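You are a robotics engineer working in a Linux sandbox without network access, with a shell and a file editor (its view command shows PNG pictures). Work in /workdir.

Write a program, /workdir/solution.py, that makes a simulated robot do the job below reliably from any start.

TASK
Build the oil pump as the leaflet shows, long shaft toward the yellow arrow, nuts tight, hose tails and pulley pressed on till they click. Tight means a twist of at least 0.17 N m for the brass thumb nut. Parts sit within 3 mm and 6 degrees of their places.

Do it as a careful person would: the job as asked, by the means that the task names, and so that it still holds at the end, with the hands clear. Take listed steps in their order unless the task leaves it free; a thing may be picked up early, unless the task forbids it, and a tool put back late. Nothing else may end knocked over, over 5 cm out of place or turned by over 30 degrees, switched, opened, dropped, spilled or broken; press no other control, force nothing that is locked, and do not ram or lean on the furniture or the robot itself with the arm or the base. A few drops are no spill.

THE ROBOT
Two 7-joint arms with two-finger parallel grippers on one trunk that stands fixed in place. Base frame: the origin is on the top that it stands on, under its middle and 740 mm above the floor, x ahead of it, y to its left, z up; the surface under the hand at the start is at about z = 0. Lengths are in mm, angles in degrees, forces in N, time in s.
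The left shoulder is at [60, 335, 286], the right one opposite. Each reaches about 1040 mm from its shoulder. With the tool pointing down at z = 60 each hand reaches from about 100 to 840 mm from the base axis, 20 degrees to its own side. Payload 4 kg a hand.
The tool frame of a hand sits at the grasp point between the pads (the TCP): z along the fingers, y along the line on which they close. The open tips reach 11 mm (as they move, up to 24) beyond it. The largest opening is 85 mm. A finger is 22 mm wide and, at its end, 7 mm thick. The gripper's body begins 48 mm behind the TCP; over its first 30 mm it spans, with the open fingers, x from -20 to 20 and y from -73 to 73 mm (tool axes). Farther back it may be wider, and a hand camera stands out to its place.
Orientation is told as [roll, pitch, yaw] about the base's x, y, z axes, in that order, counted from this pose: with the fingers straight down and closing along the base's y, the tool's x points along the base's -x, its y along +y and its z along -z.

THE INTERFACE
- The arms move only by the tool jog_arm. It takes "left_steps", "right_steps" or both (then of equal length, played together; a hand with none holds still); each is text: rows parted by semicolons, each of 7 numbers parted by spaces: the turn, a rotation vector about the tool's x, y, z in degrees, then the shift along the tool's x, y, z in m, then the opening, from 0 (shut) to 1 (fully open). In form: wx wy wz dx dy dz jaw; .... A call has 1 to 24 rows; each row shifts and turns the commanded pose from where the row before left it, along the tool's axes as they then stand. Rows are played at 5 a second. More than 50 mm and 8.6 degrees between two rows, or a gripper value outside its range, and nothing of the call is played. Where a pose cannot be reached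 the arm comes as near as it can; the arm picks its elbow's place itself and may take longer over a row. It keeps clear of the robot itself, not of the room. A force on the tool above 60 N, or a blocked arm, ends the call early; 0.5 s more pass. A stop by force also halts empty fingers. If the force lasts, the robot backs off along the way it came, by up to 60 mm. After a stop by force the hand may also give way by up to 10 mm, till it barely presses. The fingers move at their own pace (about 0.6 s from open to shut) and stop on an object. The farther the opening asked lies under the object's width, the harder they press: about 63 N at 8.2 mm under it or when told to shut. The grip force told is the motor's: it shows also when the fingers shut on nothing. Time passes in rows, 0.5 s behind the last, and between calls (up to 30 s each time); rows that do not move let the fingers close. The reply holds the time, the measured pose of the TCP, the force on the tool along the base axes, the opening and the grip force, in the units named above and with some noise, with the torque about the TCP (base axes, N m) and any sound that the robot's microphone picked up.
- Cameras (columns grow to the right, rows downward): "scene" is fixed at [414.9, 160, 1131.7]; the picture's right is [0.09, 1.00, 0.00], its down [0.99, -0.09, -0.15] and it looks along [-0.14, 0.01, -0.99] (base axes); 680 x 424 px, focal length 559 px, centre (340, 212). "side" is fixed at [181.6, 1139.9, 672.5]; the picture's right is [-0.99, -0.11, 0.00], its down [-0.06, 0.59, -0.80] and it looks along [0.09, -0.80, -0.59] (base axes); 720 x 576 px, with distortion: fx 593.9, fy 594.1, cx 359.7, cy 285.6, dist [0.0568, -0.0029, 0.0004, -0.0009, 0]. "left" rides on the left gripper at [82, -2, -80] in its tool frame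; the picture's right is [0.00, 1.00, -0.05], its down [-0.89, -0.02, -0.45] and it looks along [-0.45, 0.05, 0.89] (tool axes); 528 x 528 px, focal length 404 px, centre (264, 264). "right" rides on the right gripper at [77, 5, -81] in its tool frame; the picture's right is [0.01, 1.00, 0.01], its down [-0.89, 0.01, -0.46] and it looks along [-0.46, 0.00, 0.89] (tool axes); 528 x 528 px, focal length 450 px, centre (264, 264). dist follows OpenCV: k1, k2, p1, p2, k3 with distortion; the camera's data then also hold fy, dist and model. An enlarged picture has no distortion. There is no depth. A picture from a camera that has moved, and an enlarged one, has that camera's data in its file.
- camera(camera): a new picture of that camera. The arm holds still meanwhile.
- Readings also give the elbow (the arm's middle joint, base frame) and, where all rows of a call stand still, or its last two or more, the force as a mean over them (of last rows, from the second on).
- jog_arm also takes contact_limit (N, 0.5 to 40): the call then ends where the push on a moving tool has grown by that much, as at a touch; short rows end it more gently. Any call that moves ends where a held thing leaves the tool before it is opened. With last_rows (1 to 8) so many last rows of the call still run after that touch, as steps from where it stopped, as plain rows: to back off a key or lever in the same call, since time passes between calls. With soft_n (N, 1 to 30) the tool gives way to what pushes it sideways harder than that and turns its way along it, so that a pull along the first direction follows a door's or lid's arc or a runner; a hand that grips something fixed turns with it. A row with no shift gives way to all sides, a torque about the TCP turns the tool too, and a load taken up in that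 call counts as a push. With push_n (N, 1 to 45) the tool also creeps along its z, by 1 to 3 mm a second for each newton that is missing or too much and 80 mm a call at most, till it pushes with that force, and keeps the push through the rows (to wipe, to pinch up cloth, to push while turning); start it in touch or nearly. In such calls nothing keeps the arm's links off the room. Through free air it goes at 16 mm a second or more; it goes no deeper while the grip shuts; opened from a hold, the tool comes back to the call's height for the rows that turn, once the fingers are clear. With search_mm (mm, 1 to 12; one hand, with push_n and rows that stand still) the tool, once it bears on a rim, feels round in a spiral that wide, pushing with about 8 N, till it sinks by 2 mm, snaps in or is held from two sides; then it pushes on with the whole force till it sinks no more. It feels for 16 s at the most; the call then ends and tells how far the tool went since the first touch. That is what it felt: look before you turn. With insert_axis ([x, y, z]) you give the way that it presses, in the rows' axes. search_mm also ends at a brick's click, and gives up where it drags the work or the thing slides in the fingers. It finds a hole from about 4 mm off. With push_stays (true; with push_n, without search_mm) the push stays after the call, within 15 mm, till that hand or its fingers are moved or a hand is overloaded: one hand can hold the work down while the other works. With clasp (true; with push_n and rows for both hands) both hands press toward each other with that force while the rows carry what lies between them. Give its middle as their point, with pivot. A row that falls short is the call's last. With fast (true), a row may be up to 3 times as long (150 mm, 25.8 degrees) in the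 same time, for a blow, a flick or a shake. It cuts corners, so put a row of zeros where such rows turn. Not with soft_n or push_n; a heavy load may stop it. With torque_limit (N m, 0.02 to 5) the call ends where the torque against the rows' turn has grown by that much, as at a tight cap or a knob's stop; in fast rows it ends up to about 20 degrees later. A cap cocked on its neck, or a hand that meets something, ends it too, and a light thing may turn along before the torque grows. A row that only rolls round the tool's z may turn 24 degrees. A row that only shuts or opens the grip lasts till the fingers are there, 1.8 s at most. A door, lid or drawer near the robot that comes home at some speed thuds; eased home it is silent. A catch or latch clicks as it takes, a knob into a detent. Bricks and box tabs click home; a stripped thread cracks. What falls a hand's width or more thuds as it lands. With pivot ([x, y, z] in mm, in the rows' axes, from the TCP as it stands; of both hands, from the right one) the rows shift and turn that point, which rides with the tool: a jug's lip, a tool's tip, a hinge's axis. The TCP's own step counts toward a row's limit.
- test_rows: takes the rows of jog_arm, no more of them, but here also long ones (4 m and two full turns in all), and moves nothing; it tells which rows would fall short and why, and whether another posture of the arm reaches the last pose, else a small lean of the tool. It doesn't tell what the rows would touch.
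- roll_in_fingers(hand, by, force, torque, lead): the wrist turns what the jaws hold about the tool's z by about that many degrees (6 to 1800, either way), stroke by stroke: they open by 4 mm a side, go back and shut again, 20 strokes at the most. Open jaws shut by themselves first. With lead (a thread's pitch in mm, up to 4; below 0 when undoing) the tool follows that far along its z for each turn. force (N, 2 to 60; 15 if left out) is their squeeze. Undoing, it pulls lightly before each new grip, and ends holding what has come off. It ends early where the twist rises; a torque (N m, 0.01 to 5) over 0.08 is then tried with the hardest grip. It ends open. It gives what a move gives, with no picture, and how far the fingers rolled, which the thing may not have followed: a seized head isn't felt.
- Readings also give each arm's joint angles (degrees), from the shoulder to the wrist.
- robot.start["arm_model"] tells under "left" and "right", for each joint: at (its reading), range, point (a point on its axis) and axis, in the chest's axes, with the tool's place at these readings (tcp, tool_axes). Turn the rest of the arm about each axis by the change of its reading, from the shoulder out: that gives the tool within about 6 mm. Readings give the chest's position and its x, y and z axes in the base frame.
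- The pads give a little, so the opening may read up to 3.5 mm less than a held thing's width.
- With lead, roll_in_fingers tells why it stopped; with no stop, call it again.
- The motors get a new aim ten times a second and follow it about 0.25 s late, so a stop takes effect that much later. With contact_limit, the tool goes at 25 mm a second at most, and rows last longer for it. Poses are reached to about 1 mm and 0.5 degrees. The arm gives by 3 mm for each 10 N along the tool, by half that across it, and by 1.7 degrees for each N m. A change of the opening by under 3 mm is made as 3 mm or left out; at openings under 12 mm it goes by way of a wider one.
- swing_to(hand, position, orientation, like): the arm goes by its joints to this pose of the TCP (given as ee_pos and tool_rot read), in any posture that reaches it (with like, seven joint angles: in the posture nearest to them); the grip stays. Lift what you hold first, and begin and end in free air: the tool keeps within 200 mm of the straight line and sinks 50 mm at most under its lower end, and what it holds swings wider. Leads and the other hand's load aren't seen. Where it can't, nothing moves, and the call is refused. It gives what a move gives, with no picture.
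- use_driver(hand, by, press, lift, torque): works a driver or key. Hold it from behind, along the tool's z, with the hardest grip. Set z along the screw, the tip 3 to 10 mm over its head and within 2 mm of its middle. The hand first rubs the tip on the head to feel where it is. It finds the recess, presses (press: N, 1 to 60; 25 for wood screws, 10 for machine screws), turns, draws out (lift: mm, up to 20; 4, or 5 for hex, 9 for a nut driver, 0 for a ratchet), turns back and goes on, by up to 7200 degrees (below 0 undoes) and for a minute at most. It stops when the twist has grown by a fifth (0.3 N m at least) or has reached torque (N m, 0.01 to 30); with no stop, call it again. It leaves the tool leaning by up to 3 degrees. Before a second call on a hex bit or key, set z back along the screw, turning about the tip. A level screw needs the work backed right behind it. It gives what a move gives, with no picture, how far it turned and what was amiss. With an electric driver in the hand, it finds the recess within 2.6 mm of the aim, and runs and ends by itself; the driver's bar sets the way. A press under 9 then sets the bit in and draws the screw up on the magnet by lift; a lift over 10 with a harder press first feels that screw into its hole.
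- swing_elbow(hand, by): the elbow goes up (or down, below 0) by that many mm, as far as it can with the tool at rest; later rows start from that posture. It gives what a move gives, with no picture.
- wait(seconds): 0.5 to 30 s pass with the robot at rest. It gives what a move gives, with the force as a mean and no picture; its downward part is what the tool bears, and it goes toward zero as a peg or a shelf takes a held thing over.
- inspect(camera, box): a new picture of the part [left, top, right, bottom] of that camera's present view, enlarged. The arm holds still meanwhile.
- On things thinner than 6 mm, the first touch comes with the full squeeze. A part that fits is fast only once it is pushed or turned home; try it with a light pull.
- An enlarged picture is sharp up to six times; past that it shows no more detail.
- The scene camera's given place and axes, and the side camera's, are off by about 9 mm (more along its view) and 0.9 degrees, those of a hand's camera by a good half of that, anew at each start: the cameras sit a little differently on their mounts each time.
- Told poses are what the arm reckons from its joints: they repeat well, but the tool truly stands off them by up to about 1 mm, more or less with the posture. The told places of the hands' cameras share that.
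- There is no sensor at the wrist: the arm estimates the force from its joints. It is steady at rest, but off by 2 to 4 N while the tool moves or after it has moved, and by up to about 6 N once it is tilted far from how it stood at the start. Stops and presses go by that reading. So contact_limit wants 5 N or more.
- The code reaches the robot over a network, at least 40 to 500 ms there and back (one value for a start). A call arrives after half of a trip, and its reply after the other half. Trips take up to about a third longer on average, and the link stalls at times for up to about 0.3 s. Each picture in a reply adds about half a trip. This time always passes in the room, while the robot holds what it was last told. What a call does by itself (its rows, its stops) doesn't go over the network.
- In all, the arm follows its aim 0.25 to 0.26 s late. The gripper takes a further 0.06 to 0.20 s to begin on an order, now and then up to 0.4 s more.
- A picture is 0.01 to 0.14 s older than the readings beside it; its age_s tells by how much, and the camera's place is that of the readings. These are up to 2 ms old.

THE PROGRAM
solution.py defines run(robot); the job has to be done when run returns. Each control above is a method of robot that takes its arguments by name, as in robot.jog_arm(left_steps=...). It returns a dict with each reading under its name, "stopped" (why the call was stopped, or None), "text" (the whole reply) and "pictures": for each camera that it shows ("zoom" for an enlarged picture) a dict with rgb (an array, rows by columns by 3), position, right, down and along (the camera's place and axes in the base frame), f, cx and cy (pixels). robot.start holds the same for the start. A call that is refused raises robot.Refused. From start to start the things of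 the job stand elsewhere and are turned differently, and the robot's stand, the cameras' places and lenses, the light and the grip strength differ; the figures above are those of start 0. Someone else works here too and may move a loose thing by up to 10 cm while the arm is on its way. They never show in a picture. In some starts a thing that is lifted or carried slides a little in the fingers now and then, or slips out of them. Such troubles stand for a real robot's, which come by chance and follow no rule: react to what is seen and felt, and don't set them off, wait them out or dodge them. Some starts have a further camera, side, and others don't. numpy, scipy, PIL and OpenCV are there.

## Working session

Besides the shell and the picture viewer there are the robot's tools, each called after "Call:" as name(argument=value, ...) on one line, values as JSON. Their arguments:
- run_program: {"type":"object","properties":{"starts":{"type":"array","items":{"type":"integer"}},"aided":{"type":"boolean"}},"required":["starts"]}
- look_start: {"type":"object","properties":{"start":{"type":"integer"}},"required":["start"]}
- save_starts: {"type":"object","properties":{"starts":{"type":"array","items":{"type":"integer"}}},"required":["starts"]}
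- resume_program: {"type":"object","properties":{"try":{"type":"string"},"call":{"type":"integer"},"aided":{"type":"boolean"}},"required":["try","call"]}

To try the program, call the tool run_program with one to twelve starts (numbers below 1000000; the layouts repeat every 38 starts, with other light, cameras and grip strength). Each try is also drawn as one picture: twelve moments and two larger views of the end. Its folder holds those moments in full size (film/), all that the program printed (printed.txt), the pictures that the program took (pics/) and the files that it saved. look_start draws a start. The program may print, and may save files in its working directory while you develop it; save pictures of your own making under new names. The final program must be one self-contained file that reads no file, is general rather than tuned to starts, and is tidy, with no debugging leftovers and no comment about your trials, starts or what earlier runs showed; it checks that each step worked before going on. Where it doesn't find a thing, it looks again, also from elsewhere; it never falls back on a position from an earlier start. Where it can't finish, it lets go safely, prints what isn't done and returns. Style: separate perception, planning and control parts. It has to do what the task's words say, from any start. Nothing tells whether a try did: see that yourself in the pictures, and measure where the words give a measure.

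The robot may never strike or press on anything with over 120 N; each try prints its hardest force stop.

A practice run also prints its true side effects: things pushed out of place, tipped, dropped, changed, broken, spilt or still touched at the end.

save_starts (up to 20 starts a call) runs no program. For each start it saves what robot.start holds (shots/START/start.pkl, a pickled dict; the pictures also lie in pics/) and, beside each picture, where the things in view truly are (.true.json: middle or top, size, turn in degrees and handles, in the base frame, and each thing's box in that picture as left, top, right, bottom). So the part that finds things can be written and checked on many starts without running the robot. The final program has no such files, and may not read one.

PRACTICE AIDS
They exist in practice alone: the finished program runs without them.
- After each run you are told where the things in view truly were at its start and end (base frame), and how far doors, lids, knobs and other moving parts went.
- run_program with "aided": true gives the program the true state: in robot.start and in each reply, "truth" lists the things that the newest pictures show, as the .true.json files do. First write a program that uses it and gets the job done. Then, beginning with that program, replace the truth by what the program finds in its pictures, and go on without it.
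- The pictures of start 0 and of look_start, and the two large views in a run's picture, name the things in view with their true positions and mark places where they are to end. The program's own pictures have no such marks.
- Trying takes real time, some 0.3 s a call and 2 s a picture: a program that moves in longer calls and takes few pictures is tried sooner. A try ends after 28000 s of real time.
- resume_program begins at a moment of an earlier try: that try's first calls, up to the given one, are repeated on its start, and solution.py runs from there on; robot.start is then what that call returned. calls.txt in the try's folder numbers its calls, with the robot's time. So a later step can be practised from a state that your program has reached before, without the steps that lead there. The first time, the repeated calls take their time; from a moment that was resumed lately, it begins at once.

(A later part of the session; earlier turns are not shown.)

```bash
cd /workdir && cat src/28_measure.py src/30_detect.py
```

```text
PADS = pose(17 * Z)           # their middle, in the tool's frame
HELD_REACHES = (2.5, 1.5, 0.8, 0.4, 0.25)


def refit(body, views, spread, reaches, others=(), about=None):
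    """The body at the pose that suits the views; `spread` is its freedom in the frame `about`."""
    about = pose(body.middle) if about is None else about
    relative = inverse(about) @ body.pose

    def arrange(change):
        moved = body.at(about @ nudge(change) @ relative)
        return [(moved, view) for view in views]

    found = arrange(fit_edges(arrange, spread, reaches, others))[0][0]
    shares, counts = np.array([edge_support(found, view, others) for view in views]).T
    found.score = float(shares @ counts / max(counts.sum(), 12))
    return found


def best(bodies):
    return max(bodies, key=lambda body: body.score)


def locate_base(view, rough, scales):
    """The pump's base in one view, from a pose that may be off by 30 mm and 12 degrees."""
    edges = EdgeField(view, rough.middle, 170, 0.6)
    guess = best(edges.slide(Body("base", rough.pose @ pose(rotation=turn(Z * yaw)), scale, shape=rough.shape), 30)
                 for yaw in range(-12, 13, 2) for scale in scales)
    return refit(guess, [view], (3, 3, 10, 1, 1, 2), (3, 2, 1.2, 0.8))


def locate_pads(view, pads):
    """The pads where they seem to be if the camera sat as told."""
    edges = EdgeField(view, pads.middle, 50, 2.5)
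    sight = unit(pads.middle - view.eye)
    guesses = [edges.slide(pads.at(shifted(pads.pose, sight * depth)), 14) for depth in range(-20, 21, 4)]
    return refit(best(guesses), [view], (4, 4, 4, 0.5, 0.5, 0.5), (1.5, 1, 0.6, 0.3))


def calibrate(views, rough, pads_view, pads, height_doubt):
    """The base, and how the hand's camera really sits, from views round the base and one of the pads."""
    sightings = [locate_base(view, rough, (0.9, 0.925, 0.95, 0.975, 1.0, 1.03)) for view in views]
    sightings.append(locate_pads(pads_view, pads))
    spread = np.r_[30, 30, height_doubt, 10, 0.04, 5, 5, 5, 0.5, 0.5, 0.5, np.full(3 * len(views), 0.15)]

    def arrange(values):
        base = Body("base", rough.pose @ pose(values[:3], turn(Z * values[3])), rough.scale + values[4])
        correction = nudge(values[5:11])
        pairs = [(base, view.seen_from(shifted(view.told @ correction, wobble)))
                 for view, wobble in zip(views, values[11:].reshape(-1, 3))]
        return pairs + [(pads, pads_view.seen_from(pads_view.told @ correction))]

    def misses(values):
        pixels = [view.project(body.world(seen.shape.edges[::20, :3]))
                  - raw.project(seen.world(seen.shape.edges[::20, :3]))
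                  for (body, view), raw, seen in zip(arrange(values), views + [pads_view], sightings)
                  if seen.score > 0.4]
        return np.concatenate([miss.ravel() for miss in pixels] + [values / spread])

    begin = least_squares(misses, 0 * spread, x_scale=spread, loss="soft_l1", max_nfev=60).x
    values = fit_edges(arrange, spread, (1, 0.7, 0.4, 0.3), begin=begin)
    base = arrange(values)[0][0]
    base.score = min(edge_support(*pair)[0] for pair in arrange(values))
    return base, nudge(values[5:11])


def resting(body, height):
    """The body raised or lowered until it touches a level support."""
    return body.at(shifted(body.pose, Z * (height - body.skin[:, 2].min())))


def overturned(body, axis):
    """The body turned by half a turn about one of its own axes, through its middle."""
    middle = pose(body.shape.middle * body.scale)
    return body.at(body.pose @ middle @ pose(rotation=turn(axis * 180)) @ inverse(middle))


def is_upright(body):
    return abs(body.axis[2]) > 0.999


def measure_loose(body, views, others, doubt=0.0):
    """A resting thing measured anew; it may be `doubt` mm from where it was thought to be."""
    if doubt:
        edges = EdgeField(views[-1], body.middle, body.reach + doubt + 4, 60 / (body.reach + 15))
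        body = edges.slide(body, doubt, others)
    if body.kind == "block":
        body = refit(body, views, (6, 6, 0.1, 0.02, 0.02, 4), (12, 8, 6), others)
    reaches = (4, 2.5, 1.5, 0.8, 0.4) if body.reach > 60 else (2, 1.2, 0.7, 0.4)
    if is_upright(body):
        return refit(body, views, (2, 2, 0.1, 0.02, 0.02, 4), reaches, others)
    about = pose(body.middle, turn_onto(Z, body.axis) @ turn(Z * heading(body.axis)))
    found = refit(body, views, (0.3, 2, 2, 4, 1, 5), reaches, others, about)
    slip = views[-1].at_height(views[-1].project(found.middle), body.middle[2]) - found.middle
    return found.at(shifted(found.pose, slip))


def measure_propped(flange, view):
    """A flange that has fallen onto something, from the place on the bench where it seems to lie."""
    edges, guesses = EdgeField(view, flange.middle, flange.reach + 55, 0.55), []
    for rise, lean, yaw in itertools.product((10, 35, 60), leans(12, 26), range(0, 180, 6)):
        middle = view.at_height(view.project(flange.middle), flange.middle[2] + rise)
        guess = flange.at(pose(middle, lean @ turn(Z * yaw)) @ shifted(flange.pose, -flange.middle))
        guesses.append(edges.slide(guess, 30))
    found = best(refit(guess, [view], (4, 4, 12, 6, 6, 4), (5, 3, 2, 1.2, 0.7))
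                 for guess in sorted(guesses, key=lambda guess: -guess.score)[:20])
    return best(refit(guess, [view], (2, 2, 4, 2, 2, 2), (1.2, 0.7)) for guess in (found, overturned(found, Z)))


def recognise(body, view, others):
    """What a close view shows in the place of a body seen from afar: that, or what is easily taken for it."""
    floor = body.skin[:, 2].min()
    guesses = [body]
    if body.kind in GEARS and is_upright(body):
        guesses = [resting(Body(kind, body.pose, body.scale), floor) for kind in GEARS]
    elif body.kind == "cover":
        guesses.append(overturned(body, Z))
    elif body.kind == "nut" and is_upright(body):
        guesses.append(overturned(body, X))
    elif body.kind == "hose tail":
        guesses.append(resting(body.at(body.pose @ pose(rotation=turn(Z * 30))), floor))
    found = max((measure_loose(guess, [view], others, doubt) for guess in guesses for doubt in (0, 9)),
                key=lambda seen: seen.score + 0.04 * (seen.kind == body.kind))
    if found.score < 0.6 and (not is_upright(body) or PARTS[body.kind].period >= 180):
        found = best([found] + [measure_loose(body.at(spun(body.pose, body.middle, angle)), [view], others, 14)
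                                for angle in range(-20, 21, 4)])
    if body.kind == "dowel" and is_upright(body):
        top = found.middle + Z * (found.middle[2] - floor)
        unsunk = view.at_height(view.project(top), top[2] + BLOCK_SOCKET * body.scale) - top
        found = best([found, measure_loose(found.at(shifted(found.pose, unsunk)), [view], others)])
    propped = refit(found, [view], (3, 3, 3, 6, 6, 6), (2, 1.5, 1, 0.7, 0.4), others)
    distance, angle = np.linalg.norm(propped.middle - found.middle), angle_between(propped.axis, found.axis)
    if propped.score > found.score + 0.08 and (distance > 3 or angle > 4):
        return propped
    found.score = max(found.score, propped.score)
    return found


def measure_held(body, view, others, tool):
    """A part that has just been gripped measured anew: it can shift and turn between the pads."""
    return refit(body, [view], (2, 1, 2, 0.5, 3, 3), HELD_REACHES, others, tool @ PADS)


def measure_carried(body, view, others, tool):
    """A part in the fingers measured anew.  A slide is believed the less, the longer it is and the less downward."""
    pads = tool @ PADS

    def merit(guess):
        shift = guess.middle - body.middle
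        return (guess.score - 0.05 - 0.012 * (np.linalg.norm(shift) + np.linalg.norm(shift[:2]))
                - min(0.3, 0.012 * angle_between(guess.axis, body.axis)))

    sight = pose(body.middle, turn_onto(tool[:3, 2], body.middle - view.eye) @ tool[:3, :3])
    plumb = pose(pads[:3, 3], turn_onto(tool[:3, 2], -Z) @ tool[:3, :3])
    kept = refit(body, [view], (1, 1, 0.03, 0.5, 0.1, 0.5), (1.2, 0.7, 0.4, 0.25), others, sight)
    sunk = refit(body, [view], (0.03, 1, 2, 1, 3, 3), HELD_REACHES, others, plumb)
    slid = max(sunk, measure_held(body, view, others, tool), key=merit)
    for enough, steps in ((0.75, 1), (0.5, 12)):
        if max(kept.score, slid.score - 0.05) < enough:
            pitches = np.arange(-steps, steps + 1) * 240 / (body.reach + 10)
            moved = [body.at(pads @ nudge((x, 0, z, 0, pitch, 0)) @ inverse(pads) @ body.pose)
                     for x, z, pitch in itertools.product(range(-9, 10, 3), range(-12, 13, 2), pitches)]
            for guess in moved:
                guess.score = 2 * edge_support(guess, view, others, 1.0)[0]
            likeliest = sorted(moved, key=merit)[-7 - steps:]
            slid = max([slid] + [measure_held(guess, view, others, tool) for guess in likeliest], key=merit)
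    strayed = np.linalg.norm((kept.middle - body.middle) @ tool[:3, ::2]) > 1
    return slid if strayed or merit(slid) > kept.score else kept


def measure_askew(seat, view, others):
    """The part as it is seen if it has stuck, leaning, at the mouth of its seat."""
    part = PARTS[seat.kind]
    guesses = [seat.at(seat.pose @ pose((part.mouth - part.home - 4) * Z, lean)) for lean in leans(8, 16, 25, 35)]
    return best(refit(guess, [view], (1, 1, 2, 8, 8, 4), (5, 3, 2, 1.2, 0.7, 0.4), others, guess.pose)
                for guess in guesses)


def measure_seated(seat, view, others):
    """The part that is seen on its seat or on its way into it."""
    part = PARTS[seat.kind]
    spins = (0, 20, 40) if seat.kind == "hose tail" else (0,)
    options = []
    for rise, spin in itertools.product(np.arange(0, min(part.mouth - part.home, 25), 3.0), spins):
        guess = seat.at(seat.pose @ pose(rise * Z, turn(Z * spin)))
        found = refit(guess, [view], (0.15, 0.15, 2, 0.5, 0.5, 4), (2, 1.2, 0.7, 0.4), others, guess.pose)
        options.append((found.score - 0.05 * (rise > 0), found))
    if max(map(rating, options)) < 0.55:
        askew = measure_askew(seat, view, others)
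        options.append((askew.score - 0.15 if askew.score > 0.55 else -1.0, askew))
    return max(options, key=rating)[1]


def is_bronze(view, points):
    """Whether the view shows metal rather than green paint at most of these points."""
    red, green, _ = sample(view.rgb, view.project(points)[None])[0].astype(float).T
    return np.mean(red > green) > 0.6


def measure_pump(pump, view, others):
    """The pump measured anew: at its known height from above, at its known distance from the side."""
    sight = unit(pump.world((0, 0, COVER_TOP)) - view.eye)
    about = pose(pump.pose[:3, 3], turn_onto(Z, Z if sight[2] < -0.6 else sight * (1, 1, 0)))
    return refit(pump, [view], (1, 1, 0.1, 0.01, 0.01, 0.03), (2, 1.5, 0.9, 0.5, 0.3), others, about)


def materials(view, bare):
    """Masks of the materials, told by their colours against the bench round them."""
    logs = np.log(cv2.GaussianBlur(view.rgb.astype(np.float32), (0, 0), 1.3) + 10)
    weight = bare[::8, ::8].astype(np.float32)
    bench = cv2.GaussianBlur(logs[::8, ::8] * weight[..., None], (0, 0), 10) + 1e-3 * np.median(logs[bare], axis=0)
    bench /= cv2.GaussianBlur(weight, (0, 0), 10)[..., None] + 1e-3
    logs -= cv2.resize(bench, bare.shape[::-1])
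    (red, blue), light = np.moveaxis(tint(logs), -1, 0), logs[..., 1]
    masks = {"wood": (red > 0.03) & (red - blue < 0.3) & (light < -0.25),
             "green": red < -0.25,
             "black": (blue - red > 0.08) & (red > -0.3) & (light < -0.35),
             "steel": (blue - red > 0.07) & (red > -0.27) & (light > -0.6),
             "bright": (blue - red > 0.07) & (red > -0.27) & (light > -0.33),
             "brass": (red - blue > 0.35) | (blue < -0.15) & (red > -0.25)}
    return {name: mask & view.usable & ~bare for name, mask in masks.items()}


def lying_poses(kind, tilt):
    """The rotations in which a thing is tried at this tilt."""
    period = PARTS[kind].period if kind in PARTS else 180
    step, upright = 3 if SHAPES[kind].reach > 60 else 6, tilt % 180 == 0
    yaws = np.arange(0, (period or step) if upright else 360, step)
    rolls = (0, period / 2) if period and not upright else (0,)
    return [turn(Z * yaw) @ turn(Y * tilt) @ turn(Z * roll) for yaw in yaws for roll in rolls]


@dataclass(frozen=True)
class Family:
    """Things that look alike from afar."""
    kinds: tuple
    material: str
    size: float               # of the patch of material that gives one away
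    least_share: float        # of the material in that patch
    lookalikes: tuple         # other things of that colour


FAMILIES = (
    Family(("block",), "wood", 170, 0.2, ("robot", "base")),
    Family(("cover",), "green", 110, 0.3, ("base",)),
    Family(("case",), "steel", 130, 0.18, ("robot", "base")),
    Family(("pulley",), "black", 44, 0.25, ("robot", "base", "block", "cover")),
    Family(GEARS, "steel", 36, 0.15, ("robot", "bolts", "case", "cover")),
    Family(("nut", "hose tail", "bush"), "brass", 26, 0.15, ("arrow",)),
    Family(("dowel",), "bright", 9, 0.15,
           ("robot", "bolts", "case", "cover", "pulley", "long gear", "short gear", "nut", "hose tail", "bush")),
)


class Finder:
    """Finds the loose things in one view, and brings the scene up to date."""

    def __init__(self, view, bare, scene):
        self.view, self.bare, self.scene = view, bare, scene
        self.masks = materials(view, bare)
        self.density = view.pixels_per_mm(view.at_height(view.centre, scene.bench))

    def update(self):
        view, scene = self.view, self.scene
        scene.loose = [body for body in scene.loose if not self.gone(body)]
        trim = [Body(kind, scene.pump.pose, scene.pump.scale) for kind in ("arrow", "bolts")]
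        for family in FAMILIES:
            kinds = [kind for kind in family.kinds if scene.lacks(kind)]
            if kinds:
                known = [body for body in trim + scene.built() + scene.bodies() if body.kind in family.lookalikes]
                known += [body for body in scene.built() if body.kind in family.kinds]
                if family.size > 50 and kinds[0] in scene.upset:
                    known.remove(scene.pump)
                mask = self.masks[family.material] & ~view.cover(known, 2.5)
                for pixel in self.candidates(mask, family):
                    self.explain(pixel, kinds, mask, family)

    def box(self, mask, size):
        """The mask's area in square mm within a square of this size round each pixel."""
        side = round(size * self.density) | 1
        return cv2.boxFilter(mask.astype(np.float32), -1, (side, side), borderType=cv2.BORDER_CONSTANT) * size ** 2

    def candidates(self, mask, family):
        """Pixels in the middle of patches of the mask that have the bench, or what is known, all round them."""
        view, size = self.view, family.size
        ground = (self.bare | view.cover(self.scene.bodies(), 8)) & view.usable
        share = self.box(self.box(mask, size), size / 2) * 4 / size ** 4
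        inner = self.box(view.usable, size + 24)
        surrounded = (self.box(ground, size + 70) - self.box(ground, size + 24)
                      > (0.35 if size > 50 else 0.55) * (self.box(view.usable, size + 70) - inner))
        side = round(size * self.density / 2) | 1
        highest = share == cv2.dilate(share, np.ones((side, side), np.uint8))
        share *= highest & surrounded & (inner > 0.55 * (size + 24) ** 2)
        for _ in range(14):
            _, top, _, pixel = cv2.minMaxLoc(share)
            if top < family.least_share:
                break
            cv2.circle(share, pixel, int(0.8 * max(size, 20) * self.density), 0, -1)
            yield np.array(pixel, float)

    def shown(self, body):
        return self.view.shows(self.view.project(body.world(body.shape.surface))).mean()

    def gone(self, body):
        return (self.shown(body) > 0.5 and self.bare[self.view.cover([body])].mean() > 0.4
                and edge_support(body, self.view, tolerance=2.0)[0] < 0.4)

    def explain(self, pixel, kinds, mask, family):
        """Enters the thing that lies at a pixel, if any, in the scene."""
        view, scene = self.view, self.scene
        spot = view.at_height(pixel, scene.bench) if family.size > 50 else scene.ground_along(view, pixel)
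        sight = np.linspace(view.at_height(pixel, scene.bench), view.at_height(pixel, spot[2] + 90), 25)
        known = [body for body in scene.loose if body.kind in family.kinds and body.distance(sight).min() < 3]
        others = [body for body in scene.bodies() if body not in known]
        reach = max(SHAPES[kind].reach for kind in kinds)
        near = np.linalg.norm(view.pixels() - pixel, axis=-1) < 1.2 * reach * view.pixels_per_mm(spot)
        mask = mask & near & ~view.cover([body for body in others if body.kind in family.kinds], 1)
        options, mirrors, shade = [], family.material in ("steel", "bright"), mask.astype(np.float32)

        def consider(guess, doubt, bonus):
            body = measure_loose(guess, [view], others, doubt)
            merit = self.merit(body, mask, mirrors, others)
            if merit:
                options.append((merit + bonus, body))

        for body in known:
            if body.kind in kinds:
                surplus = sum(other.kind == body.kind for other in scene.loose) > scene.lacks(body.kind)
                consider(body, 6, 0.05 + body.lead - 0.25 * surplus)
        leeway = 12 + reach / (2 if reach > 100 else 6)
        edges = EdgeField(view if mirrors else view.marked(mask), spot, 1.4 * reach + leeway,
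                          1.1 if reach < 60 else 40 / reach)
        for tilts, bonus in ((USUAL_TILTS, 0.05), (ODD_TILTS, 0.0)):
            if tilts is ODD_TILTS and (kinds == ["dowel"] and "dowel" not in scene.upset
                                       or any(merit > 1.45 for merit, _ in options)):
                break
            for kind, tilt in [(kind, tilt) for kind in kinds for tilt in tilts.get(kind, ())]:
                guesses = [edges.slide(self.laid(kind, rotation, pixel, spot), leeway, others)
                           for rotation in lying_poses(kind, tilt)]
                for guess in () if mirrors else guesses:
                    inside = guess.middle + (guess.skin - guess.middle) * (0.8 if reach > 60 else 1.0)
                    guess.score *= sample(shade, view.project(inside)[None]).mean() ** 2
                likeliest = best(guesses)
                consider(likeliest, 0, bonus)
                if 70 < tilt < 110:
                    consider(best(guess for guess in guesses if guess.axis @ likeliest.axis < -0.5), 0, bonus)
        if family.size > 50 and kinds[0] in scene.upset and all(merit < 1.45 for merit, _ in options):
            consider(measure_propped(self.laid(kinds[0], np.eye(3), pixel, spot), view), 0, -0.05)
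        if options:
            merit, found = max(options, key=rating)
            rivals = [rival for rival, body in options if body.kind != found.kind]
            found.lead = min(0.2, merit - max(rivals, default=0))
            if self.shown(found) > (0.6 if family.size > 50 else 0.8):
                scene.loose = [body for body in scene.loose if body not in known] + [found]

    def laid(self, kind, rotation, pixel, spot):
        """A thing that rests at the spot's height and has its middle on the pixel's line of sight."""
        body = Body(kind, pose(spot, rotation), self.scene.pump.scale)
        in_block = kind == "dowel" and rotation[2, 2] > 0.99 and 12 < spot[2] - self.scene.bench < 24
        body = resting(body, spot[2] - BLOCK_SOCKET * body.scale * in_block)
        return body.at(shifted(body.pose, self.view.at_height(pixel, body.middle[2]) - body.middle))

    def merit(self, body, mask, mirrors, others):
        """How well a body explains the edges and a patch of its material; 0 if it is not to be believed."""
        view = self.view
        patch = view.cover([body]) & view.usable
        ring = view.cover([body], 22) & ~view.cover([body], 10) & view.usable
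        if self.shown(body) < 0.3 or not ring.any():
            return 0.0
        filled, explained = mask[patch].mean(), mask[patch].sum() / max(mask.sum(), 1)
        ground = (self.bare | view.cover(others, 8))[ring].mean()
        least = np.clip(1.05 - filled * explained ** 0.5, 0.25, 0.6)
        if body.kind == "dowel":
            least = 0.3 if body.pose[2, 3] > self.scene.bench + 3 else 0.42
        elif mirrors or body.kind == "cover":
            least = np.clip(least, 0.33, 0.42)
        if (body.score < least or filled < (0.4 if body.reach > 60 else 0.1) or explained < 0.5
                or self.bare[patch].mean() > 0.35 or ground < (0.72 if body.kind == "dowel" else 0.5)
                or min(other.distance(body.middle[None])[0] for other in others) < 0.5):
            return 0.0
        return body.score + explained * (1.0 if mirrors else filled)
```

```bash
cd /workdir && cat dev/log.py dev/trace.py dev/stress.py dev/tools.py dev/fake.py dev/q17.py dev/q16.py dev/jq.py lg.sh hl.sh
```

```text
import pickle,time,builtins,os,traceback
from PIL import Image
np.set_printoptions(suppress=True,precision=2,linewidth=200)
_calls=open('calls.pkl','wb'); _log=open('log.txt','w'); _t0=time.time(); _n=[0]
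def log(*a): builtins.print('%.0f #%d'%(time.time()-_t0,_n[0]),*[round(float(x),3) if isinstance(x,(float,np.floating)) else x for x in a],file=_log,flush=True)
def snap(tag,v,bodies=(),others=()):
    im=v.rgb.copy()
    for b,col in zip(bodies,itertools.cycle([(255,0,0),(0,90,255),(255,0,255),(0,255,255)])):
        rows=visible_edges(b,v,[o for o in list(others)+list(bodies) if o is not b])
        for u in v.project(b.world(rows[:,:3])): cv2.circle(im,(int(round(u[0]*16)),int(round(u[1]*16))),18,col,-1,cv2.LINE_AA,4)
    Image.fromarray(im).save('d%03d_%s.jpg'%(_n[0],tag.replace(' ','')),quality=88)
class Spy:
    def __init__(s,r): s.r=r; s.start=r.start; s.Refused=r.Refused; s.truth={}; s.last=None
    def __getattr__(s,name):
        f=getattr(s.r,name)
        def g(**k):
            _n[0]+=1
            try: r=f(**k)
            except Exception as e: log('REFUSED',name,str(e)[:300]); raise
            s.last=r; pickle.dump((_n[0],name,k,{a:b for a,b in r.items() if a not in('pictures','truth')}),_calls); _calls.flush()
            if name not in('camera','inspect','wait'):
                h=k.get('hand') or ('left' if 'left_steps' in k else 'right')
                rest=[l for l in r['text'].split('\n') if l and 'joints allow' not in l and not l.startswith(('left_','right_','t:','chest')) and l not in (r['stopped'] or '')]
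                if h+'_ee_pos' in r: log('  ',name[:4],h[0],k.get(h+'_steps','').count(';')+1,{a:b for a,b in k.items() if 'steps' not in a and a not in('hand','insert_axis')} or '','t',r['t'],r[h+'_ee_pos'],r[h+'_tool_rot'],'F',r[h+'_force'],'M',r[h+'_moment'],'o',r[h+'_opening'],r[h+'_finger_force'],'q3',r[h+'_joint angles'][2],(r['stopped'] or '').replace('the force on the tool changed by as much as was asked; the commanded pose now lies on the rows\' line, as far along as the tool got','TOUCH').replace('; the commanded pose is now the measured one',' =M'),' | '.join(rest)[:400])
                else: log(name,r['text'][:300])
            return r
        return g
def pack(v): return dict(rgb=cv2.imencode('.png',v.rgb)[1],f=v.f,centre=v.centre,told=v.told,pose=v.pose,usable=np.packbits(v.usable))
def pb(b): return (b.kind,b.pose,b.scale,b.score)
def keep(tag,v,**k): pickle.dump(dict(view=pack(v),**k),open('k%03d_%s.pkl'%(_n[0],tag.replace(' ','')),'wb'))
JOB=[None]
def hook(owner,name,before=None,after=None):
    g=owner if isinstance(owner,dict) else None; f=g[name] if g else getattr(owner,name)
    def w(*a,**k):
        t=time.time()
        try: before and before(*a,**k)
        except Exception: log('HOOK',traceback.format_exc())
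        r=f(*a,**k)
        try: after and after(r,*a,**k)
        except Exception: log('HOOK',traceback.format_exc())
        return r
    if g: g[name]=w
    else: setattr(owner,name,w)
G=globals()
def rel(a,b): d=inverse(a)@b; return d[:3,3],turn_vector(d[:3,:3])
def st(): s=JOB[0].scene; return dict(pump=pb(s.pump),loose=[pb(b) for b in s.loose],fitted=dict(s.fitted),upset=set(s.upset))
def _rec(r,b,v,o): log('recognise',b.kind,'->',r.kind,r.middle-b.middle,'ang',gap(r.pose,b.pose)[1],'tilt',angle_between(r.axis,Z),'score',r.score); snap(b.kind+'_loose',v,[r],o); keep('loose',v,b=pb(b),r=pb(r),**st())
hook(G,'recognise',after=_rec)
_deep=[0]
def _held(r,b,v,o,tool,slid=False):
    if slid: _deep[0]=0
    if _deep[0]: return
    log('held',slid,(r.middle-b.middle)@tool[:3,:3],turn_vector(r.pose[:3,:3]@b.pose[:3,:3].T)@tool[:3,:3],'score',r.score); snap(b.kind+'_held',v,[r],o); keep('held',v,b=pb(b),r=pb(r),tool=tool,**st())
hook(G,'measure_held',after=_held)
hook(G,'measure_carried',before=lambda *a:_deep.__setitem__(0,1),after=lambda *a:_held(*a,True))
hook(G,'measure_askew',after=lambda r,b,v,o:(log('askew',*rel(b.pose,r.pose),'score',r.score),snap('askew',v,[r],o)))
def _pump(r,p,v,o): log('pump',p.local(r.pose[:3,3]),'score',r.score); snap('pump',v,[r],o)
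hook(G,'measure_pump',after=_pump)
def _seat(r,b,v,o): log('seated',b.kind,*rel(b.pose,r.pose),'score',r.score); snap(b.kind+'_seat',v,[r],o); keep('seat',v,b=pb(b),r=pb(r),**st())
hook(G,'measure_seated',after=_seat)
hook(Finder,'update',before=lambda f:keep('watch',f.view,height=f.scene.relief.height.astype(np.int16),**st()),after=lambda r,f:(log('found',[(b.kind[:2],*b.middle[:2].round().astype(int).tolist()) for b in f.scene.loose]),snap('watch',f.view,f.scene.loose)))
hook(Workcell,'calibrate',after=lambda r,c,a,s:log('calibrated',a.hand,c.scene.pump.pose[:3,3],heading(c.scene.pump.pose[:,0]),c.scene.pump.scale,c.scene.pump.score))
def _fit(j,kind,place):
    log('=====',kind,place)
    arms={h:{k:v for k,v in vars(a).items() if k not in('robot','kinematics','lens','load')} for h,a in j.arms.items()}
    pickle.dump(dict(arms=arms,last=j.last_used.hand,height=j.scene.relief.height.astype(np.int16),bench=j.scene.relief.bench,n=_n[0],**st()),open('s%03d_%s.pkl'%(_n[0],kind.replace(' ','')),'wb'))
hook(Assembly,'fit',before=_fit)
hook(Handling,'choose',after=lambda r,j,k,p:log('chosen',r[1].arm.hand,'cost',r[1].cost,'direct',r[1].direct,'open',r[1].opening,'width',r[1].width,'tilt',angle_between(r[1].tool[:3,2],-Z),r[0].middle))
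hook(Assembly,'lower_in',after=lambda r,j,a,*_:log('lowered',r,j.scene.pump.local(a.held().pose[:3,3])))
hook(Assembly,'press_on',after=lambda r,*_:log('felt rise',r))
hook(Handling,'drag_free',before=lambda *_:log('DRAG'))
hook(Handling,'put_down',before=lambda *_:log('put down'))
def print(*a): log('PRINT',*a); builtins.print(*a)
def run(robot):
    try:
        pickle.dump(robot.start,open('start.pkl','wb'))
        robot=Spy(robot); job=JOB[0]=Assembly(robot)
        try: job.build(); print('The oil pump is built.')
        except (Setback,robot.Refused) as e: print('Stopped:',e,len(job.unfinished()))
        job.clear_hands()
    except Exception: log(traceback.format_exc()); builtins.print('CRASH')
_rng=np.random.default_rng(); _due=[False]; _travel=Arm.travel
def travel(self,route):
    if self.load and _due[0] and gap(self.pose,route.goal)[0]>80:
        _due[0]=False
        path=transit(self.kinematics,self.joints,self.aim,route.goal,route.height,route.tuck)
        k=int(np.clip(_rng.integers(2,9),1,max(1,len(path)-5))); path=[self.aim]+path[:k+2]; rows=[]
        for i,(a,b) in enumerate(itertools.pairwise(path)):
            s=inverse(a)@b; rows.append(' '.join('%.6f'%x for x in(*turn_vector(s[:3,:3]),*s[:3,3]/1000,0 if i<k else min(1,(self.load.width+22)/85))))
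        log('STRESS drop',self.load.body.kind,path[k][:3,3])
        self.call('jog_arm',path,**{self.hand+'_steps':'; '.join(rows)})
        self.grip(min(85,self.load.width+22)); self.grip(0)
    return _travel(self,route)
Arm.travel=travel
_fit0=Assembly.fit
def fit(self,kind,place):
    _due[0]=True
    try: _fit0(self,kind,place)
    except Setback as e:
        print('GAVE UP',kind,e); self.clear_hands(); self.scene.build_in(kind,place,self.scene.seat(kind,place))
Assembly.fit=fit
def print(*a):
    log('PRINT',*a)
    if 'Trying' not in a[0]: builtins.print(*a)
import pickle,glob,sys,time
sys.path.insert(0,'/workdir')
from mont import mont
from core import *
import copy
np.set_printoptions(suppress=True,linewidth=200)
def moved(v,p):
    w=copy.copy(v); w.pose=p; return w
def draw(v,bodies,others=(),im=None,col=(255,0,0),up=1):
    im=cv2.resize(v.rgb,None,fx=up,fy=up,interpolation=cv2.INTER_CUBIC) if im is None else im
    for b in bodies:
        rows=visible_edges(b,v,[o for o in others if o is not b])
        for u in (v.project(b.world(rows[:,:3]))+.5)*up-.5: cv2.circle(im,(int(round(u[0]*16)),int(round(u[1]*16))),14,col,-1,cv2.LINE_AA,4)
    return im
def all_rows(shape,eye):
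    h=shape.hides; shape.hides=lambda p,e,g=0:np.zeros(len(p),bool)
    r=shape.outline(eye); shape.hides=h
    return r
def fit_dims(build,dims,pairs,pose_spread,reaches,sig=1.5,shared=None,quiet=False):
    """dims: dict; pairs: [(body,view)], each with own camera nudge (about the body)"""
    names=list(dims); d=np.array([dims[n] for n in names],float); d0=d.copy(); pairs=list(pairs); nd=len(d)
    acc=np.zeros((len(pairs),6)); ps=np.array(pose_spread,float)
    for reach in reaches:
        sh=build(**dict(zip(names,d))); shs=[build(**dict(zip(names,d+1e-4*e))) for e in np.eye(nd)]
        Js=[];O=[];M=[]
        for i,(b,v) in enumerate(pairs):
            b=Body(b.kind,b.pose,b.scale,0,sh); pairs[i]=(b,v)
            eye=b.local(v.eye); rows=all_rows(sh,eye); ok=~sh.hides(rows[:,:3],eye)&v.shows(v.project(b.world(rows[:,:3])),3)
            px,n=edge_pixels(b,v,rows[ok]); span=max(2,reach*v.pixels_per_mm(b.middle))
            o,s=edges_across(v,px,n,span); J=np.zeros((len(px),nd+6*len(pairs)))
            for k in range(nd):
                r2=all_rows(shs[k],eye)
                if len(r2)==len(rows): J[:,k]=((v.project(b.world(r2[ok,:3]))-px)*n).sum(1)/1e-4*sig
            for k in range(6): J[:,nd+6*i+k]=((v.project(b.at(b.pose@nudge(np.eye(6)[k]*1e-3)).world(rows[ok,:3]))-px)*n).sum(1)/1e-3*ps[k]
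            Js.append(J/span);O.append(o/span);M.append(clarity(s)*np.sqrt(s/(s[:,:1]+1e-6)))
        J=np.vstack(Js);O=np.vstack(O);M=np.vstack(M);ch=np.zeros(J.shape[1])
        for w in (.7,.55,.45,.35,.3,.25):
            W=M/(1+((O-(J@ch)[:,None])/w)**2)**2;p=W.argmax(1)[:,None];W=np.take_along_axis(W,p,1)[:,0]/(2*w)**2;T=np.take_along_axis(O,p,1)[:,0]
            ch=np.linalg.solve(J.T*W@J+np.eye(len(ch)),J.T@(W*T)-np.r_[(d-d0)/sig,(acc/ps).ravel()])
        d=d+ch[:nd]*sig; c=ch[nd:].reshape(-1,6)*ps; acc+=c
        sh=build(**dict(zip(names,d)))
        pairs=[(Body(b.kind,b.pose@nudge(x),b.scale,0,sh),v) for (b,v),x in zip(pairs,c)]
    if not quiet: print({n:round(float(x),2) for n,x in zip(names,d)},np.round([edge_support(b,v)[0] for b,v in pairs],2))
    return dict(zip(names,d)),pairs
from truthlib import *
def unpack(d):
    v=View.__new__(View); v.rgb=cv2.imdecode(d['rgb'],1); v.f=d['f']; v.centre=d['centre']; v.told=d['told']; v.pose=d['pose']; v.radial=0.; v._smooth={}
    v.usable=np.unpackbits(d['usable'])[:v.rgb.shape[0]*v.rgb.shape[1]].reshape(v.rgb.shape[:2]).astype(bool); return v
def truth_bodies(T,scene):
    out=[]
    for t in T:
        kind=[k for k,p in PARTS.items() if p.name==t['name']]+(['block'] if t['name']=='parts block' else [])
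        if not kind: continue
        k=kind[0]; R=turn(Z*(t['yaw']+(180 if k=='cover' else 0)))@turn(Y*t['tilt'])
        b=Body(k,pose(t['centre'],R)@pose(-SHAPES[k].middle*scene.pump.scale),scene.pump.scale)
        low=b.skin[:,2].min()-scene.bench
        out.append(resting(b,scene.bench+(0 if low<3 else 5 if k=='dowel' else 6*b.scale)))
    return out
SH=[np.array([60,335,286.]),np.array([60,-335,286.])]
def load(s,run='011'):
    D=pickle.load(open(f'/workdir/runs/{run}_start{s}/data.pkl','rb'))
    scene=Scene(Body('base',*D['pump']),SH); scene.relief.height=D['height']
    return scene,[unpack(d) for d in D['views']],truth_bodies(things(s%38),scene),D
S11=[2,3,5,10,11,13,18,19,24,25,34,36]
# kinematic stand-in: exercises planning code offline
import sys; sys.path.insert(0,'/workdir'); sys.path.insert(0,'/workdir/dev')
from tools import *
from truthlib import *
class R0:
    Refused=KeyError
    def __init__(s,n): s.start=start(n)
if __name__=='__main__':
  for n in range(38):
    t=time.time(); c=Workcell(R0(n))
    try: c.find_pump()
    except AttributeError: print(n,'needs look'); continue
    o=[]
    for a in c.arms.values():
        tp=touch_pose(c.scene,a.kinematics,8.)
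        ps=calibration_poses(c.scene,a.kinematics)
        o.append((None if tp is None else round(angle_between(tp[:3,2],-Z)),[(round(float(reach_cost(a.kinematics,p)),0),round(c.scene.crowding(a.kinematics,a.kinematics.posture(p)))) for p in ps]))
    print(n,c.scene.pump.pose[:2,3],o,round(time.time()-t,1))
def staged(s):
    c=Assembly(R0(s)); scene,V,T,D=load(s); c.scene=scene; scene.loose=T
    for v in V:
        bare,top=bare_bench(v,scene.relief.likely_bench(scene.bench)); scene.relief.widen(v,top,scene.bench); scene.relief.carve(v,bare|v.cover([scene.pump]+T,12)&v.usable,scene.bench,2)
    for a in c.arms.values(): a.pump_pose=scene.pump.pose
    c.search=lambda *a:None; c.V=V
    return c
def B(t): return Body(t[0],t[1],t[2],t[3])
def put_state(c,S):
    sc=c.scene=Scene(B(S['pump']),[a.kinematics.shoulder for a in c.arms.values()]) if c.scene is None else c.scene
    sc.pump=B(S['pump']); sc.loose=[B(t) for t in S['loose']]; sc.upset=set(S['upset']); sc.fitted={}
    for (k,p),f in S['fitted'].items(): sc.build_in(k,p,sc.seat(k,p,yaw=heading(f[:,0])))
def restore(run,n):
    """the job as it was at the last part begun at or before call n"""
    d=f'/workdir/runs/{run}/'; r=R0.__new__(R0); r.start=pickle.load(open(d+'start.pkl','rb')); c=Assembly(r)
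    f=[f for f in sorted(glob.glob(d+'s[0-9]*.pkl'),key=num) if num(f)<=n][-1]; S=pickle.load(open(f,'rb'))
    if 'centre' in S: c.scene=Scene(Body('base',S['centre'],.96),[a.kinematics.shoulder for a in c.arms.values()])
    else:
        for a in c.arms.values(): a.move=lambda *x:None; a.look=lambda a=a:a.lens
        c.find_pump(r.start['pictures'])
    put_state(c,S); c.scene.relief.height=S['height'].astype(float); c.scene.relief.bench=S['bench']
    for h,v in S['arms'].items(): vars(c.arms[h]).update(v); c.arms[h].aim=c.arms[h].pose
    c.last_used=c.arms[S['last']]; c.search=lambda *a:None
    return c
def num(f): return int(f.split('/')[-1][1:].split('_')[0])
def kept(run,tag): return [(num(f),pickle.load(open(f,'rb'))) for f in sorted(glob.glob(f'/workdir/runs/{run}/k*_{tag}.pkl'),key=num)]
from fake import *
run,n,kind=sys.argv[1],int(sys.argv[2]),sys.argv[3]
c=restore(run,n); d=dict(kept(run,'loose')+kept(run,'watch'))[n]; put_state(c,d)
b=[b for b in c.scene.loose if b.kind==kind and not is_upright(b)][0]; print(b.middle,angle_between(b.axis,Z),b.scale,c.scene.bench,b.skin[:,2].min())
P=GraspPlanner(c.scene,c.ready_arms,b,PARTS[kind].places[-1])
for zone in ((-9,9,12),(-9,-6,12),(6,9,12),(-9,9,3)):
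 print(zone)
 for tool,w,cost in pinch_poses(b,zone,100):
    if abs(tool[2,1])>0.01 or tool[2,0]<-0.01 or angle_between(tool[:3,2],-b.axis)>80: continue
    hold=inverse(b.pose)@tool; up=resting(b.at(pose(b.middle)),c.scene.bench); seat=c.scene.seat(kind,P.place,P.part.release)
    print(' tilt %.0f skew %.0f w %.1f'%(angle_between(tool[:3,2],-Z),angle_between(tool[:3,2],-b.axis),w),round(cost,1),np.round(P.approach(tool,w),1),'low up %.1f'%(gripper(up.pose@hold,w).skin[:,2].min()-c.scene.bench),[(round(reach_cost(a.kinematics,tool),0),round(P.destination(a,b,tool,w,P.seat_goals)[0],0),round(P.destination(a,b,tool,w,P.upright_goals)[0],0)) for a in c.ready_arms])
from fake import *
# what is chosen now at a saved moment
run,n,kind=sys.argv[1],int(sys.argv[2]),sys.argv[3]
c=restore(run,n); t=time.time()
place=[p for p in PARTS[kind].places if (kind,p) not in c.scene.fitted][0]
b,g=c.choose(kind,place)
print(b.middle.round(),g.arm.hand,round(g.cost),g.direct,'tilt',round(angle_between(g.tool[:3,2],-Z)),[round(c.scene.clearance(g.tool@pose(-k*Z),g.opening,b),1) for k in (0,30,60,90)],round(time.time()-t,1),'s')
import sys,pickle,numpy as np
def calls(run):
    f=open(f'/workdir/runs/{run}/calls.pkl','rb'); out=[]
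    while True:
        try: out.append(pickle.load(f))
        except EOFError: return out
if __name__=='__main__':
  a,b=int(sys.argv[2]),int(sys.argv[3]); last={}
  for n,name,k,r in calls(sys.argv[1]):
    if a<=n<=b and name in('jog_arm','swing_to','swing_elbow'):
        h=k.get('hand') or ('left' if 'left_steps' in k else 'right'); q=np.array(r[h+'_joint angles'])
        if h in last and abs(q-last[h]).max()<6: continue
        last[h]=q
        print(n,name[:3],h[0],k.get(h+'_steps','').count(';')+1,round(r['t']),np.rint(r[h+'_ee_pos']).astype(int),np.rint(r[h+'_tool_rot']).astype(int),'q',np.rint(q).astype(int),'el',np.rint(r[h+'_elbow']).astype(int),(r['stopped'] or '')[:60])
#!/bin/bash
# lg.sh run_dir from to  -> log lines by call number
awk -v a=$2 -v b=$3 '{n=substr($2,2)+0; if ($2 ~ /^#/ && n>=a && n<=b) {$1=""; print}}' runs/$1/log.txt | grep -v HOOK | sed -e 's/, /,/g' -e "s/'//g" -e 's/ q3 [-0-9.]*//' -e 's/contact_limit/cl/' | cut -c1-${4:-330}
#!/bin/bash
# high-level log lines
grep '^[0-9]* #' runs/$1/log.txt | grep -v '^[0-9]* #[0-9]*    ' | grep -v -e HOOK -e ' found ' | cut -d' ' -f2- | tr -s ' ' | sed -e 's/\[ /[/g' -e 's/ \]/]/g' -e 's/score/s/' | cut -c1-${2:-150}
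```

```bash
cd /workdir && cat dev/audit.py dev/q12.py dev/mc.py; grep -h -i "refus" runs/02[456]*/log.txt | cut -c1-330 | head -40
```

```text
from jq import *
import re
for run in sys.argv[1:]:
    C=calls(run); odd=[]; nuts=[]; cur=''; q3=0; Fm=0; snaps=0
    L=open(f'/workdir/runs/{run}/log.txt').read()
    marks={int(a):b for a,b in re.findall(r'#(\d+) ===== (\w+)',L)}
    for n,name,k,r in C:
        if n-1 in marks and cur: nuts.append(cur); cur=''
        if name not in('jog_arm','swing_to'): continue
        h=k.get('hand') or ('left' if 'left_steps' in k else 'right'); s=r['stopped'] or ''
        F=np.linalg.norm(r[h+'_force']); M=np.linalg.norm(r[h+'_moment']); Fm=max(Fm,F); q3=max(q3,abs(r[h+'_joint angles'][2])); snaps+='snap' in r['text'].partition('heard:')[2]
        R=np.array([[float(x) for x in w.split()] for w in k[h+'_steps'].split(';')]) if name=='jog_arm' else np.ones((9,7))
        if 'torque_limit' in k:
            slow=abs(R[0,2])<2.1; cur+=('T%.2f'%k['torque_limit'] if s else 'x') if slow else 's' if s else '.'
        elif s and 'as was asked' not in s: odd.append((n,s[:70]))
        if 'out of reach' in r['text']: odd.append((n,r['text'].split('out of reach')[1][35:130].split('\n')[0]))
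        if np.abs(R[:,3:6]).sum()>0.03 and 'contact_limit' not in k and len(R)!=24 and (F>7.5 or M>1.0): odd.append((n,'F%.0f M%.1f'%(F,M)))
        for w in ('crack','lean','block'):
            if w in r['text']: odd.append((n,w))
    print(run,'calls',n,'Fmax %.0f q3 %.0f snaps %d'%(Fm,q3,snaps),'nuts',nuts)
    print('   odd',odd)
    print('  ',' | '.join(re.sub(r'\s+',' ',x) for x in re.findall(r'#\d+ (?:REFUSED.{0,40}|lowered False.*|PRINT Try.*|PRINT Stop.*|HOOK|put down)',L)).replace('PRINT Trying again: the ',''))
    print('   felt',re.findall(r'felt rise (-?\d+\.?\d?)',L),'low',[(int(a),b,float(c)) for a,b,c in re.findall(r'#(\d+) (held True|seated|recognise|pump).*score (.*)',L) if float(c)<.42])
from fake import *
run=sys.argv[1]; c=restore(run,999); K=dict(kept(run,'watch'))
om=Finder.merit
def merit(f,body,mask,mirrors,others):
    r=om(f,body,mask,mirrors,others)
    if body.kind==sys.argv[2]:
        v=f.view; patch=v.cover([body])&v.usable
        print('  ',body.middle.round(),'tilt %.0f score %.2f filled %.2f expl %.2f shown %.2f merit %.2f'%(angle_between(body.axis,Z),body.score,mask[patch].mean(),mask[patch].sum()/mask.sum(),f.shown(body),r))
    return r
Finder.merit=merit; ims=[]
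for n in map(int,sys.argv[3:]):
    d=K[n]; put_state(c,d); c.scene.relief.height=d['height'].astype(float); v=unpack(d['view']); print(n)
    F=Finder(v,bare_bench(v,c.scene.relief.likely_bench(c.scene.bench))[0],c.scene); F.update()
    im=draw(v,c.scene.loose); im[F.masks[[f.material for f in FAMILIES if sys.argv[2] in f.kinds][0]],2]=255; im[F.bare,1]=255; ims.append(cv2.resize(im,(450,450),interpolation=3))
from PIL import Image
Image.fromarray(np.hstack(ims)).save('/workdir/v/a.png')
# Monte Carlo of planning after a drop
from fake import *
from multiprocessing import Pool
RUNS=['019_start%d'%s for s in(2,3,18,19,25)]+['018_start%d'%s for s in(4,24,34,36)]
CASES=[(k,t) for k in PARTS for t in USUAL_TILTS[k]+ODD_TILTS.get(k,()) if (k,t)!=('cover',180)]
def setup(seed):
    rng=np.random.default_rng(seed); run=RUNS[rng.integers(len(RUNS))]; kind,tilt=CASES[seed%len(CASES)]
    n=max(num(f) for f in glob.glob(f'/workdir/runs/{run}/s[0-9]*_{kind.replace(" ","")}.pkl')); c=restore(run,n); sc=c.scene
    for a in c.arms.values(): a.shunned=[]
    own=[b for b in sc.loose if b.kind==kind]; sc.loose=[b for b in sc.loose if b.kind!=kind]; src=own[0].middle if own else sc.pump.middle
    while seed>=1000 and SHAPES[kind].reach<60:
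        p=sc.pump.world((rng.choice([-1,1])*rng.uniform(65,100),rng.uniform(-52,52),0)); b=Body(kind,pose(p,turn(Z*rng.uniform(0,360))@turn(Y*tilt)),sc.pump.scale)
        b=resting(b.at(shifted(b.pose,p-b.middle)),sc.bench+6*b.scale); r=min(o.clearance(b.at(shifted(b.pose,2*Z))) for o in sc.bodies())
        if r>.5: sc.loose.append(b); return c,b,run,tilt,r
    while True:
        p=src+rng.uniform(0,.8)*(sc.pump.middle-src)+rng.normal(0,60,3)
        b=resting(Body(kind,pose(p,turn(Z*rng.uniform(0,360))@turn(Y*tilt)@turn(Z*30*(kind=='hose tail')*0)),sc.pump.scale),sc.bench)
        def room(b): return min(o.clearance(b.at(shifted(b.pose,Z))) for o in sc.bodies())
        if room(b)>0.5 and sc.relief.bare[sc.relief.grid.index(b.middle)]: break
    if rng.random()<.7:
        o=min(sc.bodies(),key=lambda o:o.distance(b.middle[None])[0]); d=unit((o.middle-b.middle)*(1,1,0))
        for _ in range(150):
            r=room(b)
            if r<1.2: break
            b=b.at(shifted(b.pose,d*max(.7,r*.7)))
    sc.loose.append(b); return c,b,run,tilt,room(b)
def one(seed):
    t=time.process_time(); c,b,run,tilt,r=setup(seed); kind=b.kind; sc=c.scene; place=PARTS[kind].places[-1]
    near=min(sc.bodies(b),key=lambda o:o.clearance(b.at(shifted(b.pose,Z)))); s='%d %s %s %d %s by %s %.0f:'%(seed,run[9:],kind,tilt,b.middle[:2].round(),near.kind,r)
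    def drag(body):
        top,step=plan_drag(sc,body); tool,arm=c.toucher(top,body)
        if tool is not None: sc.loose.append(body.at(shifted(body.pose,step*.5)))
    c.drag_free=drag
    for i in range(7):
        try: body,g=c.choose(kind,place)
        except Setback:
            if not any(x.kind==kind for x in sc.loose): s+=' STUCK'; break
            s+=' drag'; continue
        if g.direct: s+=' seat(%.0f)'%g.cost; break
        sc.loose.remove(body); P=GraspPlanner(sc,c.ready_arms,g.body,place); goal=P.destination(g.arm,g.body,g.tool,g.width,P.bench_goals)[1]
        s+=' w%.0f>%.0f(%.0f)'%(g.width,angle_between(goal.axis,Z),g.cost); sc.loose.append(goal)
    else: s+=' LOOP'
    return s+' %.0fs'%(time.process_time()-t)
if __name__=='__main__':
    for o in Pool(2).imap(one,eval(sys.argv[1])): print(o,flush=True)
1585 #570 REFUSED swing_to it found no way there; nothing moved
1772 #625 REFUSED swing_to it found no way there; nothing moved
1580 #595 REFUSED swing_to it found no way there; nothing moved
480 #269 REFUSED swing_to it found no way there; nothing moved
1419 #590 REFUSED swing_to it found no way there; nothing moved
1684 #523 REFUSED swing_to it found no way there; nothing moved
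3803 #1189 REFUSED swing_to it found no way there; nothing moved
3821 #1191 REFUSED swing_to it found no way there; nothing moved
2447 #815 REFUSED swing_to it found no way there; nothing moved
4425 #1867 REFUSED swing_to it found no way there; nothing moved
757 #203 REFUSED swing_to it found no way there; nothing moved
770 #205 REFUSED swing_to it found no way there; nothing moved
780 #207 REFUSED swing_to it found no way there; nothing moved
799 #216 REFUSED swing_to it found no way there; nothing moved
4807 #1682 REFUSED swing_to it found no way there; nothing moved
```

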